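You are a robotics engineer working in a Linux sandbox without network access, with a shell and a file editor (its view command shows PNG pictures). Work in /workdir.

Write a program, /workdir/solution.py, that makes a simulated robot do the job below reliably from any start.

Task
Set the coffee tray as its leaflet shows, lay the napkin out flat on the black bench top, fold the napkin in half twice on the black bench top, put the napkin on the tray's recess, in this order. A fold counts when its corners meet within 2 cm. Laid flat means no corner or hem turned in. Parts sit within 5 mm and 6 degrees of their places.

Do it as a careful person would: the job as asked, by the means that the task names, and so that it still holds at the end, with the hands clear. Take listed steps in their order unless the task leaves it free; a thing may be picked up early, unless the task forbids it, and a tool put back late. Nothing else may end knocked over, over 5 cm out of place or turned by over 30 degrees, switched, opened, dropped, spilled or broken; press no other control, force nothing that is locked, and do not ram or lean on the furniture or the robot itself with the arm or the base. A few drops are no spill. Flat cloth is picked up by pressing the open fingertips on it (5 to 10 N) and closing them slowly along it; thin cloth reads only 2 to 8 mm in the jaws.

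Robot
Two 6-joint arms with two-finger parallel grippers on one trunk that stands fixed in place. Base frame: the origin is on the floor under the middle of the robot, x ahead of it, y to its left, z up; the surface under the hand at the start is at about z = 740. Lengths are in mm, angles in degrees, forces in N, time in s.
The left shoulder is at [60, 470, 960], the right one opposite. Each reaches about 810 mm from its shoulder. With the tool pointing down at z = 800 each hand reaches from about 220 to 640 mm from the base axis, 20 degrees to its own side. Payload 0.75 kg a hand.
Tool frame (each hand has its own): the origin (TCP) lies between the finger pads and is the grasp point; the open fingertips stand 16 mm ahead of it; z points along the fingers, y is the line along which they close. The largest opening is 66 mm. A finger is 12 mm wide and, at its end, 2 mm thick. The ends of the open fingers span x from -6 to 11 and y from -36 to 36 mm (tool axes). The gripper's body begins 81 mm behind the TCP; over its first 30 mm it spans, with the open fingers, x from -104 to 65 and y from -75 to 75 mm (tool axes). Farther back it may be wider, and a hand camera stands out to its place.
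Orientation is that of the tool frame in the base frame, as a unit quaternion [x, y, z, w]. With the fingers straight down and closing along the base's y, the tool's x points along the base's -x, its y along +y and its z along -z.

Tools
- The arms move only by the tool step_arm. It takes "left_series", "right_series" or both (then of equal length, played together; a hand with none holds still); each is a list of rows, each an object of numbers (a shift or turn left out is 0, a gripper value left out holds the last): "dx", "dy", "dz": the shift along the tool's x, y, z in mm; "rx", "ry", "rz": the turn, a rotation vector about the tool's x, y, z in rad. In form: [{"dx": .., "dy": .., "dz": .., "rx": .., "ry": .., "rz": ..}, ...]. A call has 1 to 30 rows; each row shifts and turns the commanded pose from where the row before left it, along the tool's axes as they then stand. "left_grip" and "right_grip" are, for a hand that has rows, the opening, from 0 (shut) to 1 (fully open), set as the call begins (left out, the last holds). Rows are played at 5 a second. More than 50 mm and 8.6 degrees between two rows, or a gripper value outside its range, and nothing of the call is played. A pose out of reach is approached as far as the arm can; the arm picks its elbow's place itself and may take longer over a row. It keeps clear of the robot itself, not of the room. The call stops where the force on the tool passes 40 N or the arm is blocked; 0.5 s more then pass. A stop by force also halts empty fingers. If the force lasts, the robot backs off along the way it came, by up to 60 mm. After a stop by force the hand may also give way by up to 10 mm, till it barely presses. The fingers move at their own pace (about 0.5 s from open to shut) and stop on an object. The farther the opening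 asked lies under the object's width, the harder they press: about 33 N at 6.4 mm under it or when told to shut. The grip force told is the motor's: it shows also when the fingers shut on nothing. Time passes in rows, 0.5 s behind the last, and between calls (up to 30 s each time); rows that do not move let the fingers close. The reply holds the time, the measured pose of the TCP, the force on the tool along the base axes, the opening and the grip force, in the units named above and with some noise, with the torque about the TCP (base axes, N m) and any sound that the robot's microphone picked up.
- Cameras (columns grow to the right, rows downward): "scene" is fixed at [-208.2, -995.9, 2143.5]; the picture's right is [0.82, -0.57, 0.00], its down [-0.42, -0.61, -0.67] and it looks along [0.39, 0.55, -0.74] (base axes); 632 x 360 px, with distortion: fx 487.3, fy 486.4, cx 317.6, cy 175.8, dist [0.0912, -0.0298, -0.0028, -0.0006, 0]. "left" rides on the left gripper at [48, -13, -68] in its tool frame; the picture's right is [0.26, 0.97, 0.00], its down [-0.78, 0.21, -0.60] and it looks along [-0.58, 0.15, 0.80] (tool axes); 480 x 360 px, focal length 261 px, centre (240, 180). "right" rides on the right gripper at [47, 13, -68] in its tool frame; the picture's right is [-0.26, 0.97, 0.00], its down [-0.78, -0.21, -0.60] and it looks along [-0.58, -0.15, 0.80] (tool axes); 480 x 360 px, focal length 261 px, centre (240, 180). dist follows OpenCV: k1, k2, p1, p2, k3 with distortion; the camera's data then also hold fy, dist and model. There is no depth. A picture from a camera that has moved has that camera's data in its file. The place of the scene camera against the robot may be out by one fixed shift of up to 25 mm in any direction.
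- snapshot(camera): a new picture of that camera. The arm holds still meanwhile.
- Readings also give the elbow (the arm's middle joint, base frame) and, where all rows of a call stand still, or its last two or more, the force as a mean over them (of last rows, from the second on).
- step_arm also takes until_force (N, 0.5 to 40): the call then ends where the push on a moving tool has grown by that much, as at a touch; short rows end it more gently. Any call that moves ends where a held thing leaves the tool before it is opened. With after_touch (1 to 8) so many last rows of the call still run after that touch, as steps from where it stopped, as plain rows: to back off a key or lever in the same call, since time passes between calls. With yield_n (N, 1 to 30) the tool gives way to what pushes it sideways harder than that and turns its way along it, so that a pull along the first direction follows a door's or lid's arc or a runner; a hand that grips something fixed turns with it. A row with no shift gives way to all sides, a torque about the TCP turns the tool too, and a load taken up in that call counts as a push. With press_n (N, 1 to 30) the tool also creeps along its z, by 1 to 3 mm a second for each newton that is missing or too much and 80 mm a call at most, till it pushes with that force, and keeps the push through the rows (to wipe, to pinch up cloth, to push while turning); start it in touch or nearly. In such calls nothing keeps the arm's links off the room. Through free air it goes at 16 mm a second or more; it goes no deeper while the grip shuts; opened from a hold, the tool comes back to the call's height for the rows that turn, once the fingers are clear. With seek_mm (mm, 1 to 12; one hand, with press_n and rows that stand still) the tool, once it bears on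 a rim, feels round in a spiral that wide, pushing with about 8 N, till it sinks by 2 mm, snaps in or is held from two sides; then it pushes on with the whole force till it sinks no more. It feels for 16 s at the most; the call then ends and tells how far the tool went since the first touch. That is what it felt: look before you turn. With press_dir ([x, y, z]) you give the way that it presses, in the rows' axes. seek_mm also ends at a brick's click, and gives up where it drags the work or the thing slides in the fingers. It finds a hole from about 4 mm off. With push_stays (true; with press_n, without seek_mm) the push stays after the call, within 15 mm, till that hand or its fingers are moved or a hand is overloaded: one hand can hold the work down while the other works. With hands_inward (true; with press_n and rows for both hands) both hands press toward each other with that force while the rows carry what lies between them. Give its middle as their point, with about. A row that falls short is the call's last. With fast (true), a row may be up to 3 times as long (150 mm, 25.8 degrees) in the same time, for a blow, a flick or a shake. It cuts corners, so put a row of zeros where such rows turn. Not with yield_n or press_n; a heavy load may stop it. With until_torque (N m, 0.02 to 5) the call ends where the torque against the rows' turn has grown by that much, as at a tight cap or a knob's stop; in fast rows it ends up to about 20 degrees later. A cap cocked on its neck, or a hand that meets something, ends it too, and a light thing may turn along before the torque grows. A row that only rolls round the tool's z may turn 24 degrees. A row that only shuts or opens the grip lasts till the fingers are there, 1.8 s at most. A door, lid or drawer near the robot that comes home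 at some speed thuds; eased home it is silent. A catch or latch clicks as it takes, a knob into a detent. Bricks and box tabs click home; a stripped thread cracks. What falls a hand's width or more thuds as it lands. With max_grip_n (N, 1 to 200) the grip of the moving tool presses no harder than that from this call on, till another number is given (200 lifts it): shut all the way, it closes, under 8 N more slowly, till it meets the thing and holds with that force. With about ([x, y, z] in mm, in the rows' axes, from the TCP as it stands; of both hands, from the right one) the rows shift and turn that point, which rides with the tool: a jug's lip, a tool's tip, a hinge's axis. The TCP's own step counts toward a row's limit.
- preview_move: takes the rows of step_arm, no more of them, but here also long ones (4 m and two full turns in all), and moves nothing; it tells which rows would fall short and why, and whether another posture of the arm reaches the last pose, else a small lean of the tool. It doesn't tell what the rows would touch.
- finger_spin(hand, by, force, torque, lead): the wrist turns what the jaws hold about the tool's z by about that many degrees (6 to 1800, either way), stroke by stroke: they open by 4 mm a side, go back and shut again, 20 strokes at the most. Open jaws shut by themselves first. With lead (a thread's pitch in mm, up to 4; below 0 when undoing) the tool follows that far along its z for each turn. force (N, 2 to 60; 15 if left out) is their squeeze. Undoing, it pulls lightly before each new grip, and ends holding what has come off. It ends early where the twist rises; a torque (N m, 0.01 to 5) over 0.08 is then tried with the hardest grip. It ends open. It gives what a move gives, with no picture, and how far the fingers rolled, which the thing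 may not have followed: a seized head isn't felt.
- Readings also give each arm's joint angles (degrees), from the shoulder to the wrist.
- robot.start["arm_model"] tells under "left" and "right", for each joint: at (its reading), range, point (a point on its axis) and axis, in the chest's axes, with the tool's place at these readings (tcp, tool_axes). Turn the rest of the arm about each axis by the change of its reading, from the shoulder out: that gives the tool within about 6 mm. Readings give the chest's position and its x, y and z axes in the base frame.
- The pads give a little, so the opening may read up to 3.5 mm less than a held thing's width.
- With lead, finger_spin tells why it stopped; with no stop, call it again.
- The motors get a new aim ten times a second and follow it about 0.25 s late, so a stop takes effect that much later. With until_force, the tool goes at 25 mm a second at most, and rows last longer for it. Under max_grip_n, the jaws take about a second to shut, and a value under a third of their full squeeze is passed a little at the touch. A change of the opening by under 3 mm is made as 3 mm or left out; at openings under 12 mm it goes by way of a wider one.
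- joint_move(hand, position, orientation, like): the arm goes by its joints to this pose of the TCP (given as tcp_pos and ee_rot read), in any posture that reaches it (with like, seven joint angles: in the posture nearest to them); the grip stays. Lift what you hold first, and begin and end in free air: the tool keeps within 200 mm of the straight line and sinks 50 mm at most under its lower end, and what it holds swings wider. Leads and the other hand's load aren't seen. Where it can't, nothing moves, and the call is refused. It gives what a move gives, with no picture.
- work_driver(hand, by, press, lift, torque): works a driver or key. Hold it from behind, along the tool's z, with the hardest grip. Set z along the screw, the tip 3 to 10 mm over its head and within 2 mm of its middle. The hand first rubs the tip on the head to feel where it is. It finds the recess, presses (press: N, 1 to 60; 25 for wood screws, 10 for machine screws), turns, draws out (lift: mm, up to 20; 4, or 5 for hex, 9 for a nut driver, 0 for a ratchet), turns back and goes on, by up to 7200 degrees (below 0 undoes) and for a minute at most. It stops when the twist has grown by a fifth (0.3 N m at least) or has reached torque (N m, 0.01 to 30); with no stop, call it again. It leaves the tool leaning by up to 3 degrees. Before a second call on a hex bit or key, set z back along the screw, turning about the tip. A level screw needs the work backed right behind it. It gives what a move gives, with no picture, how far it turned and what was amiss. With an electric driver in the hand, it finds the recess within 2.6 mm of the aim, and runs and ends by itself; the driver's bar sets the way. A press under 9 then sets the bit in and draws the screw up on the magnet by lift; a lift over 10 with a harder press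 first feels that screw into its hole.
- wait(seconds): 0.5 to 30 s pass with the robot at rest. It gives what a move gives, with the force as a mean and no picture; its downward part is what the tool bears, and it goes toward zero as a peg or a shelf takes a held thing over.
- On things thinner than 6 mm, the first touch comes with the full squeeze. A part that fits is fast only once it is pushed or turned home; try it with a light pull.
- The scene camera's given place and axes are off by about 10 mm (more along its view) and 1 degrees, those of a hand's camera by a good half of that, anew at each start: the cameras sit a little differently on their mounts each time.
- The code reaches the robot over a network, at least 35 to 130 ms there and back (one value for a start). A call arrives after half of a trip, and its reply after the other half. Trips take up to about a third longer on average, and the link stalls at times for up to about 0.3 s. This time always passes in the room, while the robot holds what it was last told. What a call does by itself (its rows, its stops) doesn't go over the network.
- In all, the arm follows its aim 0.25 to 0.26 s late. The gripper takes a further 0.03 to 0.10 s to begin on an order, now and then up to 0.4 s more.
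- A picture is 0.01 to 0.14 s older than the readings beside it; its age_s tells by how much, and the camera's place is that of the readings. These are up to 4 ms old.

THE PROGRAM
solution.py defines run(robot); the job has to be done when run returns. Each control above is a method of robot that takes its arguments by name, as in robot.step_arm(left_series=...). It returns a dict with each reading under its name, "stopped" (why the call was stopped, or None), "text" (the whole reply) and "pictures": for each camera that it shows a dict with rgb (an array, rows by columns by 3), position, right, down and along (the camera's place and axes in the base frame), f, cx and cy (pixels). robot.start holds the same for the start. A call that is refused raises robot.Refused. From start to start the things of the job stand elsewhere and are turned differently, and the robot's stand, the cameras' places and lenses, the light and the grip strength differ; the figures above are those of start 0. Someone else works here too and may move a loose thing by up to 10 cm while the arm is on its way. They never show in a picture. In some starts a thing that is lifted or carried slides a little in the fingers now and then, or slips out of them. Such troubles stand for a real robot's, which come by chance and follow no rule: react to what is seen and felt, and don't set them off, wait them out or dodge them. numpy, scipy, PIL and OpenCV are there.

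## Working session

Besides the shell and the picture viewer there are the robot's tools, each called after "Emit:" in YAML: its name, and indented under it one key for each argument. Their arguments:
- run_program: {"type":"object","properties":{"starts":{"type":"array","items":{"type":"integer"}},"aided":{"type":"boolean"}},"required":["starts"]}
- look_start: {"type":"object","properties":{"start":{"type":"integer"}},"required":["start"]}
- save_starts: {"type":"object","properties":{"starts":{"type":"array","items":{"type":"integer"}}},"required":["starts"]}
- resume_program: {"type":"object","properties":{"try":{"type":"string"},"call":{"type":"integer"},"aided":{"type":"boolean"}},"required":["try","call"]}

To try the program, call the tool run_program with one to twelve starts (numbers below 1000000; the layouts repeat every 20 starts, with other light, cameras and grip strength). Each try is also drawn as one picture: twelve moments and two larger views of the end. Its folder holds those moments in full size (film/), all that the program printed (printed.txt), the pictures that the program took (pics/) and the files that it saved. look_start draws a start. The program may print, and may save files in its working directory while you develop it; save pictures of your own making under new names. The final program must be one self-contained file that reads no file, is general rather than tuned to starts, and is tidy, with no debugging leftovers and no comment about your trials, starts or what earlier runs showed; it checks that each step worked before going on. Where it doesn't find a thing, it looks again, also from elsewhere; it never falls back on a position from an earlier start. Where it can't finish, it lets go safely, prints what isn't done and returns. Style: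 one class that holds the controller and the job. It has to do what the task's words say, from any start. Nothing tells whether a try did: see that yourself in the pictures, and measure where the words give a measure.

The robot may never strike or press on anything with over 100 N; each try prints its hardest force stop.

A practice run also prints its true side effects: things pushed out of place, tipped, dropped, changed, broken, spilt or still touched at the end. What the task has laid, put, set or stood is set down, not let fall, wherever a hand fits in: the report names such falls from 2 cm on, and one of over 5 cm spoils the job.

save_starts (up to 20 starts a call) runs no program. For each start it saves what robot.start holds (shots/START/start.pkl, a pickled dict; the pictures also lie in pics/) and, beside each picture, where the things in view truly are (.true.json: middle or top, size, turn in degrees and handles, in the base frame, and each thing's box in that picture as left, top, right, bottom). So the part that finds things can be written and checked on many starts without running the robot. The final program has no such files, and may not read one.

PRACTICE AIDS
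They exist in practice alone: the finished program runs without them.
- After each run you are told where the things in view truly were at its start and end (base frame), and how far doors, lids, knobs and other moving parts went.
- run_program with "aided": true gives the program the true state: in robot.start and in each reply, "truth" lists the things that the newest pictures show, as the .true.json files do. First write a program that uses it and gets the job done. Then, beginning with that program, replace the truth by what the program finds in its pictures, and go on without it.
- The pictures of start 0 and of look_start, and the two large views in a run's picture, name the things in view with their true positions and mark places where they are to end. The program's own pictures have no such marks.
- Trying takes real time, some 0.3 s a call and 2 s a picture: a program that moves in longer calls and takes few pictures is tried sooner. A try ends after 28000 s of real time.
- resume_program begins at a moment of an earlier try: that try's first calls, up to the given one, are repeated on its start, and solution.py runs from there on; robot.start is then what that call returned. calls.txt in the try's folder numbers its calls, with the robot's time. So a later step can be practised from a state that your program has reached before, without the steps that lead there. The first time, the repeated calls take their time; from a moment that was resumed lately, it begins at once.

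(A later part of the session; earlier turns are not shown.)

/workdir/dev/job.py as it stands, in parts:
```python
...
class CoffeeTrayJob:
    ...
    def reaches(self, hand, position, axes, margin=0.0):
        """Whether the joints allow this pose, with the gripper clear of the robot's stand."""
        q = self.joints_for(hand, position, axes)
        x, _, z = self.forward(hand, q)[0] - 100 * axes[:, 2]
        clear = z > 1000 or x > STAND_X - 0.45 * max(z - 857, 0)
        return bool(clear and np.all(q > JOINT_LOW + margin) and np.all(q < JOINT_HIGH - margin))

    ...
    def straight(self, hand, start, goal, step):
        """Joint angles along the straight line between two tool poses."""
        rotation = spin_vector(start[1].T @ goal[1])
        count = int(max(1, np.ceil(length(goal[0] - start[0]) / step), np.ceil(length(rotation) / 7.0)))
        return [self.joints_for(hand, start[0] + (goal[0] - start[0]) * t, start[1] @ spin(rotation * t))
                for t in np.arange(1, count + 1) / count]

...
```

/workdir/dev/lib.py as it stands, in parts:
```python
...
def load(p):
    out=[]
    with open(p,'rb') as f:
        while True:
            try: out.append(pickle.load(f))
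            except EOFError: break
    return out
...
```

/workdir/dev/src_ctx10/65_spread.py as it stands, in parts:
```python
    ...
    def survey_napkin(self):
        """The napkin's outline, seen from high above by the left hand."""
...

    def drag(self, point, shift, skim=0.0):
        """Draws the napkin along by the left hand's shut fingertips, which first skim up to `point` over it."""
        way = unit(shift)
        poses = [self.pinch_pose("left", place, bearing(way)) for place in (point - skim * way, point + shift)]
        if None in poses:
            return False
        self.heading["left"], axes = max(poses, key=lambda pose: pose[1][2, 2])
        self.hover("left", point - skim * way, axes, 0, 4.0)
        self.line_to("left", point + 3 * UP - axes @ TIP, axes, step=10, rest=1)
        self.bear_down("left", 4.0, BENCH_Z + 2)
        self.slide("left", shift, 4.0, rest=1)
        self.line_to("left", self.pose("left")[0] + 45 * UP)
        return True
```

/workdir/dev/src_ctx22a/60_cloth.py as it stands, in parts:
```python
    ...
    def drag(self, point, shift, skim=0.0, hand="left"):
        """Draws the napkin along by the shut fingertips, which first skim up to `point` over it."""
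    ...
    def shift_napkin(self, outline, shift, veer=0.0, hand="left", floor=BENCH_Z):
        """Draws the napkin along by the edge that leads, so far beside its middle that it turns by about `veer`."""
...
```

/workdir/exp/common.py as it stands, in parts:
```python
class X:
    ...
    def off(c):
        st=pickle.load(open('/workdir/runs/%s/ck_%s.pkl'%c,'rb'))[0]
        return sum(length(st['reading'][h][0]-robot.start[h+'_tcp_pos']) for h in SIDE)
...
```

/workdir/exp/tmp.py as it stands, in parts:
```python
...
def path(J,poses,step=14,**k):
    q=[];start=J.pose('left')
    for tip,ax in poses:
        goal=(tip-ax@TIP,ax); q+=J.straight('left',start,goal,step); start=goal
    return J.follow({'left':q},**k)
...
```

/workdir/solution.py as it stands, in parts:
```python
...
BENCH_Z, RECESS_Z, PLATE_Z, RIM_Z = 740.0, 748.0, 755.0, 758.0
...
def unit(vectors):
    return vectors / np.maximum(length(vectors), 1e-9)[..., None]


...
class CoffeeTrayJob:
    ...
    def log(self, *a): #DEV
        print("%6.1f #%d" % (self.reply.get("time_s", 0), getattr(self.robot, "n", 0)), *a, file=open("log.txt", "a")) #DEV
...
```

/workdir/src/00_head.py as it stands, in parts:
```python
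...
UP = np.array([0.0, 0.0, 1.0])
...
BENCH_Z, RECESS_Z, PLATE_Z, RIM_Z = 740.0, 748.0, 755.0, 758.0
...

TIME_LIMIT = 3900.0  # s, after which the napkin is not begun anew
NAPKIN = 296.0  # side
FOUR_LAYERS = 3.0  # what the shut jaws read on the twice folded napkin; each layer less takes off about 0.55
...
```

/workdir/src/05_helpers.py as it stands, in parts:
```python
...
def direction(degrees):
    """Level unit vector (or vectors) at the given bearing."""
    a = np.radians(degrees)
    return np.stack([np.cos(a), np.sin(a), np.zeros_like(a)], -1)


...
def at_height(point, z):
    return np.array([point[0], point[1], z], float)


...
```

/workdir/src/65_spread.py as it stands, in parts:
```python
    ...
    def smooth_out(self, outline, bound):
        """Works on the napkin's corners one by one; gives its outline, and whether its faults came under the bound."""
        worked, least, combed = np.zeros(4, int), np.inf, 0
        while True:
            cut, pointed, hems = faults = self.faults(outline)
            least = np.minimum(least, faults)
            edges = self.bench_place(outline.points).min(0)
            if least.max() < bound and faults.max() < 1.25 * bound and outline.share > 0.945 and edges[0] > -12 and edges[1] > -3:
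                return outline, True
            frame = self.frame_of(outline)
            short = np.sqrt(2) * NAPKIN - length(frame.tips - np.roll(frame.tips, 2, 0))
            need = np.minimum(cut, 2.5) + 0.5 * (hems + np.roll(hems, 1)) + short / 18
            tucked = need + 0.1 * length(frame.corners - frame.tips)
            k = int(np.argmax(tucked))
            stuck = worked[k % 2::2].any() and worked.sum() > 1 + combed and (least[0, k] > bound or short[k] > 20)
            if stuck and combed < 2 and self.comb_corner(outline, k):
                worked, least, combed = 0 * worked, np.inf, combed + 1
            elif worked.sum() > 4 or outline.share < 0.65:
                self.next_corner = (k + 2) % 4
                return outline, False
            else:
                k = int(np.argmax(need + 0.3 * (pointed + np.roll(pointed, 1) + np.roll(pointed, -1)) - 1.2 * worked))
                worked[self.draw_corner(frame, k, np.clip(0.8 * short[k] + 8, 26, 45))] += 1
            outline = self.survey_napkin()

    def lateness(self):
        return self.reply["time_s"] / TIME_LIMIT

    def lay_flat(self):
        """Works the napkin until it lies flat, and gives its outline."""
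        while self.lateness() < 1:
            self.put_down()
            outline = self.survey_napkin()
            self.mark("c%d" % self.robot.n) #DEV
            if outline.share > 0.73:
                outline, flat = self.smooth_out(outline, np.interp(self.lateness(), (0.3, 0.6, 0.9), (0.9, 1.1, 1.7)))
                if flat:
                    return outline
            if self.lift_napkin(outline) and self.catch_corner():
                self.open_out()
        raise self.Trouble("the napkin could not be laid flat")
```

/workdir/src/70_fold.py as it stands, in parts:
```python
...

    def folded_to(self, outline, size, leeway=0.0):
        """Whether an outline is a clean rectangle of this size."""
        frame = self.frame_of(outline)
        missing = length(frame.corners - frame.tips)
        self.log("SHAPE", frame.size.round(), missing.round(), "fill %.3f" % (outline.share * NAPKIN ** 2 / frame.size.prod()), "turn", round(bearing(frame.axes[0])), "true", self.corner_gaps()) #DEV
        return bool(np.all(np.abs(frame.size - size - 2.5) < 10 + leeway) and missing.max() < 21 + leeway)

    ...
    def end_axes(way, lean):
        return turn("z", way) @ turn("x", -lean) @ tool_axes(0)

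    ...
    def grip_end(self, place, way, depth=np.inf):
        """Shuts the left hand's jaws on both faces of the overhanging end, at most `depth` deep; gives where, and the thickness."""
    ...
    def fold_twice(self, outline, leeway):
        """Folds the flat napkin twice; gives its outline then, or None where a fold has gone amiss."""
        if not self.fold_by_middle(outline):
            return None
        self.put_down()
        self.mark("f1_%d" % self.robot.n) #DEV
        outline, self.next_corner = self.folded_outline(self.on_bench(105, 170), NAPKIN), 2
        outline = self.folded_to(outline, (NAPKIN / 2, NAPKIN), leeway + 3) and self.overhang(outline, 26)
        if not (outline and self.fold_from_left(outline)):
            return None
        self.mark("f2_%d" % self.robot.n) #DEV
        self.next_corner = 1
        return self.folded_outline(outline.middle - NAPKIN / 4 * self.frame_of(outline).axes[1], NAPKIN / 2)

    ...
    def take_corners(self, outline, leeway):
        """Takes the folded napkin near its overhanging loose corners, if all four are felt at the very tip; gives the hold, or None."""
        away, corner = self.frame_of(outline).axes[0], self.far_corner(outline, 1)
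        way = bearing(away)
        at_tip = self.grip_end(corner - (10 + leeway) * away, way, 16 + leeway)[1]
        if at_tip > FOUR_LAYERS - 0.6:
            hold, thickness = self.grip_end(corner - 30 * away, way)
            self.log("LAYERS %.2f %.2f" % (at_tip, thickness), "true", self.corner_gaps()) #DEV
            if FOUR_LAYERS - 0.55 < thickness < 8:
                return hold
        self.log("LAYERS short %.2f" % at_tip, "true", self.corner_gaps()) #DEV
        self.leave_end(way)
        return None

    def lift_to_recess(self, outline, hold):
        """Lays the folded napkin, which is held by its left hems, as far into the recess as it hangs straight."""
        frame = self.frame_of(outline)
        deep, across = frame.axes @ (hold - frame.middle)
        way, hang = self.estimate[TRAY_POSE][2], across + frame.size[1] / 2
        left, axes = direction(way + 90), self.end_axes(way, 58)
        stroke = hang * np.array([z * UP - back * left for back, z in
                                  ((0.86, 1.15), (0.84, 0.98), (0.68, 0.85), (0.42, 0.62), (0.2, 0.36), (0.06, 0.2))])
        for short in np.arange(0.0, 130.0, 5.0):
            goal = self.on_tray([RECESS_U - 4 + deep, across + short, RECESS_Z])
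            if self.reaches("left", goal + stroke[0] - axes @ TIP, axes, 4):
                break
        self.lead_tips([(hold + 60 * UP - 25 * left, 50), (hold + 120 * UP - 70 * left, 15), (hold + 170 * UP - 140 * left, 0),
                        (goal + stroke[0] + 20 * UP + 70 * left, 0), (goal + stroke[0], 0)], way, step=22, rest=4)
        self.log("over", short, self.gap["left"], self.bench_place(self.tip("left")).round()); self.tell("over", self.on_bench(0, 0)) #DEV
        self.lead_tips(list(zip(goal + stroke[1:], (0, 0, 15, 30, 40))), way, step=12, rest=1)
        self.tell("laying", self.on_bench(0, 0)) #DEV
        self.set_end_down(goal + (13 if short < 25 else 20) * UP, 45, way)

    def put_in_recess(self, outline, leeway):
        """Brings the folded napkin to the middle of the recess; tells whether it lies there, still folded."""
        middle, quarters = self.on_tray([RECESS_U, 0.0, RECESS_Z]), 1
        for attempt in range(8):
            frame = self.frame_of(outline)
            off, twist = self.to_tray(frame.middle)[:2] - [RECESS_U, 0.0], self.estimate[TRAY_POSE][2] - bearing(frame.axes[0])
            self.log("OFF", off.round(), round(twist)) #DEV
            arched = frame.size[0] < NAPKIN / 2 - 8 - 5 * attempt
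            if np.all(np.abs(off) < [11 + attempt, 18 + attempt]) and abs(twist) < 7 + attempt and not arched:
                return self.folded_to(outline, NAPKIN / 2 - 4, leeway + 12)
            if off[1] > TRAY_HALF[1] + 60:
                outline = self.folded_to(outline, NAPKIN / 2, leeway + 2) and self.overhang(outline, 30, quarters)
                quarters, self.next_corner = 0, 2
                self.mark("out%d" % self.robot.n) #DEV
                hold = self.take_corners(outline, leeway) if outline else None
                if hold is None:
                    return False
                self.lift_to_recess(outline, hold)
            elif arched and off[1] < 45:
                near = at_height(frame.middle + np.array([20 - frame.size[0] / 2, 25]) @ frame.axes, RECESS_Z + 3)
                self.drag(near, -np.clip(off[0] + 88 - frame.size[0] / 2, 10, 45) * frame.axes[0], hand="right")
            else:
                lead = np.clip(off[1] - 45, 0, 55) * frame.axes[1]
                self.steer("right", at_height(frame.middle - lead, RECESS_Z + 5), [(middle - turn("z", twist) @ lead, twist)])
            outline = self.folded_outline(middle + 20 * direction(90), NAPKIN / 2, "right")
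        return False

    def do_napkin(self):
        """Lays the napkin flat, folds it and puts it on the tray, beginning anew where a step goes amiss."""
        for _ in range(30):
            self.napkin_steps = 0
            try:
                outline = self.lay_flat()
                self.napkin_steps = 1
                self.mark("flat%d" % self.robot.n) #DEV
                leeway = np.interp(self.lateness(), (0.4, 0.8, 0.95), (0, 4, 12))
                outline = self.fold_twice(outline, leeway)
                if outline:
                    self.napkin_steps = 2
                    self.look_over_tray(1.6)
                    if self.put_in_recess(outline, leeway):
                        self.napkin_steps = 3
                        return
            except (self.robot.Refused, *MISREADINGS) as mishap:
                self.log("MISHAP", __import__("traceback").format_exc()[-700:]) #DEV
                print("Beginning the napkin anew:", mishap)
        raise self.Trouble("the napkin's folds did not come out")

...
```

```bash
cd /workdir; cp -r src dev/src_ctx23a; python3 - <<'E'
import re
def sub(f,a,b):
    s=open(f).read(); assert s.count(a)==1,(f,a,s.count(a)); open(f,'w').write(s.replace(a,b))
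F='src/70_fold.py'
sub(F,'''    def folded_to(self, outline, size, leeway=0.0):
        """Whether an outline is a clean rectangle of this size."""''','''    def folded_to(self, outline, size, leeway, fill=0.0):
        """Whether an outline is a clean rectangle of this size, of which it covers at least the share `fill`."""''')
sub(F,'''        return bool(np.all(np.abs(frame.size - size - 2.5) < 10 + leeway) and missing.max() < 21 + leeway)''',
'''        filled = outline.share * NAPKIN ** 2 > fill * frame.size.prod()
        return bool(filled and np.all(np.abs(frame.size - size - 2.5) < 10 + leeway) and missing.max() < 21 + leeway)''')
sub(F,'self.folded_to(outline, (NAPKIN / 2, NAPKIN), leeway + 3) and','self.folded_to(outline, (NAPKIN / 2, NAPKIN), leeway + 3, 0.926 - leeway / 150) and')
sub(F,'if at_tip > FOUR_LAYERS - 0.6:','if at_tip > FOUR_LAYERS - 0.45 - leeway / 40:')
sub(F,'self.grip_end(corner - 30 * away, way)\n','self.grip_end(corner - 40 * away, way)\n')
sub(F,'''        left, axes = direction(way + 90), self.end_axes(way, 58)
        stroke = hang * np.array([z * UP - back * left for back, z in
                                  ((0.86, 1.15), (0.84, 0.98), (0.68, 0.85), (0.42, 0.62), (0.2, 0.36), (0.06, 0.2))])''',
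'''        left, axes = direction(way + 90), self.end_axes(way, 58)
        stroke = np.array([z * hang * UP - back * (hang * left + deep * direction(way)) for back, z in
                           ((0.86, 1.2), (0.84, 0.98), (0.68, 0.85), (0.42, 0.62), (0.2, 0.36), (0.06, 0.2))])''')
sub(F,'''        """Lays the folded napkin, which is held by its left hems, as far into the recess as it hangs straight."""''',
'''        """Lays the folded napkin, which is held by its left hems, as far into the recess as the hand reaches.

        The hand comes down slantwise, away from the napkin's lowest corner, so that the cloth is drawn out as it settles.
        """''')
sub(F,'''            arched = frame.size[0] < NAPKIN / 2 - 8 - 5 * attempt
            if np.all(np.abs(off) < [11 + attempt, 18 + attempt]) and abs(twist) < 7 + attempt and not arched:
                return self.folded_to(outline, NAPKIN / 2 - 4, leeway + 12)
''','''            if np.all(np.abs(off) < [13 + attempt, 18 + attempt]) and abs(twist) < 8 + attempt:
                return self.folded_to(outline, NAPKIN / 2 - 6, 30 + 3 * leeway)
''')
sub(F,'''            elif arched and off[1] < 45:
                near = at_height(frame.middle + np.array([20 - frame.size[0] / 2, 25]) @ frame.axes, RECESS_Z + 3)
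                self.drag(near, -np.clip(off[0] + 88 - frame.size[0] / 2, 10, 45) * frame.axes[0], hand="right")
''','')
sub(F,'np.interp(self.lateness(), (0.4, 0.8, 0.95), (0, 4, 12))','np.interp(self.lateness(), (0.5, 0.75, 0.95), (0, 4, 12))')
sub(F,'for _ in range(30):\n            self.napkin_steps = 0','for _ in range(60):\n            self.napkin_steps = 0')
sub('src/65_spread.py','np.interp(self.lateness(), (0.3, 0.6, 0.9), (0.9, 1.1, 1.7))','np.interp(self.lateness(), (0.15, 0.3, 0.7, 0.9), (0.9, 1.05, 1.1, 1.7))')
sub('src/65_spread.py','''    def lateness(self):
''','''    def lateness(self):
        """The share of the time limit that is used up; the demands on the napkin's shape ease off with it."""
''')
sub('src/00_head.py','TIME_LIMIT = 3900.0','TIME_LIMIT = 8000.0')
E
grep -n "def drag" -A22 src/60_cloth.py; grep -n "self.drag(" src/*.py; cat exp/m1.py; sed -n 1,30p src/00_head.py
```

```text
173:    def drag(self, point, shift, skim=0.0, hand="left"):
174-        """Draws the napkin along by the shut fingertips, which first skim up to `point` over it."""
175-        way = unit(shift)
176-        poses = [self.pinch_pose(hand, place, bearing(way)) for place in (point - skim * way, point + shift)]
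177-        if None in poses:
178-            return False
179-        self.heading[hand], axes = max(poses, key=lambda pose: pose[1][2, 2])
180-        self.hover(hand, point - skim * way, axes, 0, 4.0 if skim else 12.0)
181-        self.line_to(hand, point + 3 * UP - axes @ TIP, axes, step=10, rest=1)
182-        self.bear_down(hand, 4.0, point[2] + 2)
183-        self.slide(hand, shift, 4.0, rest=1)
184-        self.line_to(hand, self.pose(hand)[0] + 45 * UP)
185-        return True
186-
187-    def shift_napkin(self, outline, shift, veer=0.0, hand="left", floor=BENCH_Z):
188-        """Draws the napkin along by the edge that leads, so far beside its middle that it turns by about `veer`."""
189-        way, offsets = unit(shift), outline.points - outline.middle
190-        inertia = 0.146 * outline.share * NAPKIN ** 2
191-        lever = np.clip(np.radians(veer) * inertia / length(shift), -100, 100)
192-        aside = np.where(offsets @ way > 0, np.abs(np.cross(offsets, way)[:, 2] - lever), np.inf)
193-        offset = offsets[aside.argmin()]
194-        offset = offset - 22 * unit(offset)
195-        stroke = shift + lever * length(shift) / inertia * np.cross(UP, offset)
src/60_cloth.py:196:        return self.drag(at_height(outline.middle + offset, floor), stroke, hand=hand)
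src/65_spread.py:252:            if self.drag(frame.tips[j] - 16 * frame.outward[j], stroke * frame.outward[j], 30.0):
exec(open('/workdir/exp/common.py').read())
class Budget(Exception): pass
LIMIT=[540]
_lift=CoffeeTrayJob.lift_napkin
def lift(J,o,*a):
    J.check_parts()
    if J.robot.n>LIMIT[0]: raise Budget()
    return _lift(J,o,*a)
CoffeeTrayJob.lift_napkin=lift
def run(robot):
    import traceback,os,json
    key='%.0f %.0f %.0f'%tuple(np.round(robot.start['pictures']['scene']['position']))
    if os.environ.get('DRY') or key in json.load(open('/workdir/dev/cal.json')):
        J,x=begin(robot); J.log('TY',x.ty); LIMIT[0]=560; CoffeeTrayJob.look_over_tray=(CoffeeTrayJob.look_over_tray if os.environ.get('LOOK') else lambda *a:None)
    if os.environ.get('LOOK')=='2': _sr=CoffeeTrayJob.sits_right; CoffeeTrayJob.sits_right=lambda J,*a:(_sr(J,*a),True)[1]
    if not(os.environ.get('DRY') or key in json.load(open('/workdir/dev/cal.json'))):
        J=CoffeeTrayJob(Rec(robot)); LIMIT[0]=800
    J.next_corner=None
    if os.environ.get('DRY')and os.environ.get('AIR'):
        CoffeeTrayJob.smooth_out=lambda J,o,b:(o,False); low=CoffeeTrayJob.lowest_corner
        CoffeeTrayJob.lowest_corner=lambda J:(low(J),J.tip('left')+[20,10,-350])[1]
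    elif os.environ.get('DRY'):
        _ft=CoffeeTrayJob.folded_to
        CoffeeTrayJob.folded_to=lambda J,o,s,*a:(_ft(J,o,s),True)[1]; CoffeeTrayJob.smooth_out=lambda J,o,b:(o,True)
    if os.environ.get('LATE'):
        _oh=CoffeeTrayJob.overhang; CoffeeTrayJob.overhang=lambda J,o,*a:(_oh(J,o,*a),o)[1]
        _ge=CoffeeTrayJob.grip_end; CoffeeTrayJob.grip_end=lambda J,*a:(_ge(J,*a)[0],3.0)
    try:
        if not J.done:
            J.locate_tray()
            for h in SIDE: J.calibrate_arm(h); J.park(h)
            J.mark('cal'); J.set_tray(); J.mark('set'); J.log('SET')
        J.do_napkin(); J.log('RESULT done',J.corner_gaps())
    except Budget: J.log('RESULT budget')
    except Exception: J.log('RESULT',traceback.format_exc()[-900:])
    J.leave(); J.log('END')
"""Sets the coffee tray, then spreads the napkin, folds it twice and lays it in the tray's recess.

Lengths are in mm and angles in degrees.  Poses are (position, rotation matrix) in the base frame.
The tray doubles as a calibration target: every picture of it refines a model of each arm's errors.
"""
import itertools
from types import SimpleNamespace as Record

import cv2
import numpy as np
from scipy import ndimage
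from scipy.spatial.transform import Rotation

UP = np.array([0.0, 0.0, 1.0])
SIDE = {"left": -1, "right": 1}
OTHER = {"left": "right", "right": "left"}
MISREADINGS = ValueError, LookupError, TypeError  # what comes of a picture that makes no sense

# Arm: link lengths, joint limits kept a little inside the true ones, and the joints' softness.
UPPER_ARM, ELBOW_OFFSET, FOREARM, HAND = 300.0, 60.0, 300.0, 200.0
JOINT_LOW = np.array([-100.0, -60.0, 27.0, -150.0, 12.0, -168.0])
JOINT_HIGH = np.array([100.0, 70.5, 160.0, 150.0, 120.0, 168.0])
COMPLIANCE = np.array([1.0, 0.19, 0.21, 3.0, 1.2, 3.0])  # degrees per N m
STAND_X = 256.0  # how near a low gripper's body may come to the robot's stand
FREE_FORCE = 2.0  # the upward force that friction makes a hand read on its way down

# Gripper, in the tool frame; a finger's y counts outward from half the opening.
OPENING = 66.0
GRIP = 20.0  # squeeze on the parts, N
SLIDE = 10.0  # how far a carried part may sink in the fingers
```

```bash
cd /workdir; grep -n "shift_napkin(" src/*.py; python3 - <<'E'
def sub(f,a,b):
    s=open(f).read(); assert s.count(a)==1,(f,a,s.count(a)); open(f,'w').write(s.replace(a,b))
sub('src/70_fold.py','self.folded_to(outline, NAPKIN / 2 - 6, 30 + 3 * leeway)','self.folded_to(outline, NAPKIN / 2 - 19, 29 + 2 * leeway)')
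E
sed -i 's/(_ft(J,o,s),True)/(_ft(J,o,s,*a),True)/' exp/m1.py
python3 dev/build.py exp/m1.py; LOOK=2 LATE=1 DRY="048_start7 flat" timeout 75 python3 dev/dry.py 048_start7 158; cut -c1-150 /tmp/dry/log.txt | grep -v TRUTH | head -60
```

```text
src/60_cloth.py:187:    def shift_napkin(self, outline, shift, veer=0.0, hand="left", floor=BENCH_Z):
src/70_fold.py:34:                moved = self.shift_napkin(outline, shift, veer)
 325.6 #0 TY -172
 325.6 #4 CHECKPOINT c4 call 4
 325.6 #4 CHECKPOINT flat4 call 4
 325.6 #5 MIDLINE [[175.0, 58.0], [192.0, 291.0]]
 325.6 #5 CHECKPOINT mid5 call 5
 325.6 #14 press right 47.0 [ 3.24  3.93 -3.12] [0, 0, 28.02022577754076] 86 86 3
 325.6 #19 press left 47.0 [-0.58  1.81  1.45] [0, 0, 15.898123491024307] 86 86 0
 325.6 #20 soft ('left', 2) ('right', 2)
 325.6 #21 firm ('left', 2) ('right', 2)
 325.6 #22 tips [307.  53. 165.] [302. 284. 170.] 2 2
 325.6 #23 tips [43. 63. 22.] [ 43. 285.  16.] 2 2
 325.6 #28 CHECKPOINT f1_28 call 28
 325.6 #32 SHAPE [311. 300.] [10. 18.  5. 11.] fill 0.935 turn -5 true [286, 287, 292, 295, 411, 409]
 325.6 #32 END 180 318 [311. 300.] -5.2
 325.6 #38 steer left 0 0 [-1.3  3.3 -4.6] [0, 0, 24.21108591867801]
 325.6 #44 END 175 320 [296. 291.] -4.0
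 325.6 #49 steer left 0 0 [-1.7  3.2 -4.5] [0, 0, 23.679324253679397]
 325.6 #59 END 188 317 [312. 296.] -3.6
 325.6 #66 steer left 0 0 [-2.8  4.1 -4.7] [0, 0, 24.493301004679438]
 325.6 #76 END 187 317 [313. 296.] -3.9
 325.6 #81 steer left 0 0 [-4.2  5.2 -4.7] [0, 0, 24.343732241375506]
 325.6 #97 end hold [2] [317.2 395.3] [310.  305.1]
 325.6 #97 FOLD2 [262. -71.]
 325.6 #104 end down 2 [-7.8 10.1  4.8]
 325.6 #106 CHECKPOINT f2_106 call 106
 325.6 #119 LOOK [(0, 47, array([0., 0., 0., 0., 0., 0.])), (0, 42, array([0., 0., 0., 0., 0., 0.]))]
 325.6 #125 SEEK TRAY None [ 462.26 -172.64   -0.04] 0.0
 325.6 #129 measure glass 2 0.00+0.44 share 0.00/120 [-11.  -4.] None
 325.6 #129 measure candle 2 0.00+0.14 share 0.00/120 [-11.  -4.] None
 325.6 #129 measure pumpkin 2 0.00+0.03 share 0.00/112 [-10.   5.] None
 325.6 #129 measure lid 2 0.08+0.11 share 0.04/93 [-4.42  7.31] None
 325.6 #129 measure jug 2 0.00+0.19 share 0.00/90 [-11.  -4.] None
 325.6 #129 measure cup 2 0.00+0.24 share 0.00/105 [-9.  7.] None
 325.6 #130 OFF [ 44. 286.] 5
 325.6 #130 SHAPE [306. 296.] [ 9. 20.  7. 10.] fill 0.928 turn -5 true [286, 287, 292, 295, 411, 409]
 325.6 #130 END 180 322 [306. 296.] -4.8
 325.6 #135 steer left 0 0 [-3.3  4.  -5.2] [0, 0, 24.218218153474368]
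 325.6 #142 END 175 319 [296. 290.] -4.0
 325.6 #148 steer left 0 0 [-3.9  4.7 -0.4] [0, 0, 11.264907938006331]
 325.6 #158 END 188 316 [314. 295.] -3.3
 325.6 #164 steer left 0 0 [-4.7  5.5 -2.7] [0, 0, 18.15119529002584]
 325.6 #174 END 188 315 [314. 296.] -3.1
 325.6 #180 steer left 0 0 [-5.8  6.6 -4.7] [0, 0, 24.34564478124321]
 325.6 #190 CHECKPOINT out190 call 190
 325.6 #198 end hold [2, 2, 2] [338.5 395.4] [334.4 303.7]
 325.6 #204 end hold [2] [311.  395.9] [304.5 306.2]
 325.6 #204 LAYERS 3.00 3.00 true [286, 287, 292, 295, 411, 409]
 325.6 #206 over 125.0 2 [152. -87.]
 325.6 #211 end down 2 [ 0.  -0.1  0. ]
 325.6 #222 OFF [ 36. 275.] -2
 325.6 #222 SHAPE [317. 289.] [13. 17. 13. 11.] fill 0.945 turn 2 true [286, 287, 292, 295, 411, 409]
 325.6 #222 END 173 303 [317. 289.] 1.8
 325.6 #229 steer left 0 0 [ -9.6  10.1 -10.7] [0, 0, 18.27099724711843]
 325.6 #240 END 188 317 [313. 295.] -3.4
 325.6 #246 steer left 0 0 [-5.2  5.1 -1.9] [0, 0, 15.786001480629466]
 325.6 #256 END 187 315 [314. 294.] -3.5
 325.6 #262 steer left 0 0 [-6.1  6.5 -4.4] [0, 0, 23.524553588877325]
 325.6 #272 END 188 315 [314. 293.] -3.2
 325.6 #278 steer left 0 0 [-6.   6.6 -4.7] [0, 0, 24.31382189699866]
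 325.6 #288 CHECKPOINT out288 call 288
```

```bash
cd /workdir; python3 - <<'E'
def sub(f,a,b):
    s=open(f).read(); assert s.count(a)==1,(f,a,s.count(a)); open(f,'w').write(s.replace(a,b))
F='src/60_cloth.py'
sub(F,'def drag(self, point, shift, skim=0.0, hand="left"):\n        """Draws the napkin along by the shut fingertips, which first skim up to `point` over it."""\n        way = unit(shift)',
 'def drag(self, point, shift, skim=0.0):\n        """Draws the napkin along by the left hand\'s shut fingertips, which first skim up to `point` over it."""\n        hand, way = "left", unit(shift)')
sub(F,'def shift_napkin(self, outline, shift, veer=0.0, hand="left", floor=BENCH_Z):','def shift_napkin(self, outline, shift, veer):')
sub(F,'self.drag(at_height(outline.middle + offset, floor), stroke, hand=hand)','self.drag(at_height(outline.middle + offset, BENCH_Z), stroke)')
F='src/65_spread.py'
sub(F,'''        worked, least, combed = np.zeros(4, int), np.inf, 0
        while True:''','''        worked, least, combed = np.zeros(4, int), np.inf, 0
        while self.lateness() < 1:''')
sub(F,'''            outline = self.survey_napkin()

    def lateness''','''            outline = self.survey_napkin()
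        return outline, False

    def lateness''')
E
grep -h "#DEV" src/[0-7]*.py src/90*.py | sed 's/^ *//' | grep -v -E "^self\.(log|tell|mark|draw|peek|draw_air)\(" | cut -c1-200; echo ---; grep -h "#DEV" src/[0-7]*.py | grep ";" | sed 's/^ *//' | grep -v -E "; self\.(log|tell|mark|draw|peek)\(" | cut -c1-200
python3 dev/build.py final; python3 -m py_compile solution.py && wc solution.py; grep -n "lateness() < 1" solution.py; grep -n -E "self\.(log|tell|mark|draw|peek|truth)\(|truth|open\(|DEV" solution.py; python3 -m pyflakes solution.py 2>&1 | head
```

```text
self.trace = [] #DEV
self.covariance = np.eye(34) #DEV
if not clear: self.log("NO ARCH", hand, [round(min(map(room, arch))) for arch in arches], round(least)) #DEV
self.trace.append(left * scale) #DEV
self.tray_score = best #DEV
view.fit = int(fits), int(shown), change.round(1) #DEV
sighting.miss = miss @ miss #DEV
self.covariance = np.linalg.inv(matrix)[:34, :34] #DEV
part.yaw_score = score.max() #DEV
self.check_parts() #DEV
self.check_parts() #DEV
self.mosaic = np.zeros(grid.shape) #DEV
self.mosaic = np.where((seen & (tint < orange + 0.1))[..., None], self.from_above(view, view.rgb, grid), self.mosaic) #DEV
self.picture = np.dstack([cloth, seen, np.clip(np.where(seen, orange, 0), 0, 1)]) * 255.0, grid #DEV
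---
self.log("at", self.tip(hand) - position - axes @ TIP, len(self.trace)); self.trace = []; grasp = self.pose(hand) #DEV
self.log("over", left(), len(self.trace)); self.trace = [] #DEV
  2254  15575 129332 solution.py
1930:        while self.lateness() < 1:
1959:        while self.lateness() < 1:
python3.13: No module named pyflakes
```

```bash
cd /workdir; cp solution.py dev/final_8000.py; cat > dev/replay.py <<'E'
import sys,runpy,time,numpy as np; sys.path.insert(0,'/workdir/dev')
from lib import load
L=[e for e in load('/workdir/runs/%s/log.pkl'%sys.argv[1]) if e[0]!='note']
class End(BaseException): pass
class R:
    class Refused(Exception): pass
    start={k:v for k,v in L[0][2].items() if k!='truth'}; n=0
    def __getattr__(s,name):
        def call(**kw):
            s.n+=1
            if s.n>=len(L): raise End('log over')
            n,k,r=L[s.n]
            if n!=name: raise End('differs at %d: %s vs %s'%(s.n,name,n))
            return {k:v for k,v in r.items() if k!='truth'}
        return call
r=R(); t=time.time()
try: runpy.run_path('/workdir/solution.py')['run'](r)
except End as e: print(e)
print(sys.argv[1],'calls',r.n,'of',len(L),'cpu',round(time.time()-t))
E
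(timeout 130 python3 dev/replay.py 117_start64 & timeout 130 python3 dev/replay.py 117_start71 & wait)
```

```text
differs at 458: step_arm vs snapshot
117_start64 calls 458 of 473 cpu 32
differs at 442: step_arm vs snapshot
117_start71 calls 442 of 469 cpu 50
```

```bash
cd /workdir; sed -i 's/while self.lateness() < 1:/while self.lateness() < 0.33:/' solution.py; diff dev/final_8000.py solution.py; python3 -m py_compile solution.py; cp solution.py dev/final_batch118.py
```

```text
1930c1930
<         while self.lateness() < 1:
---
>         while self.lateness() < 0.33:
1959c1959
<         while self.lateness() < 1:
---
>         while self.lateness() < 0.33:
```

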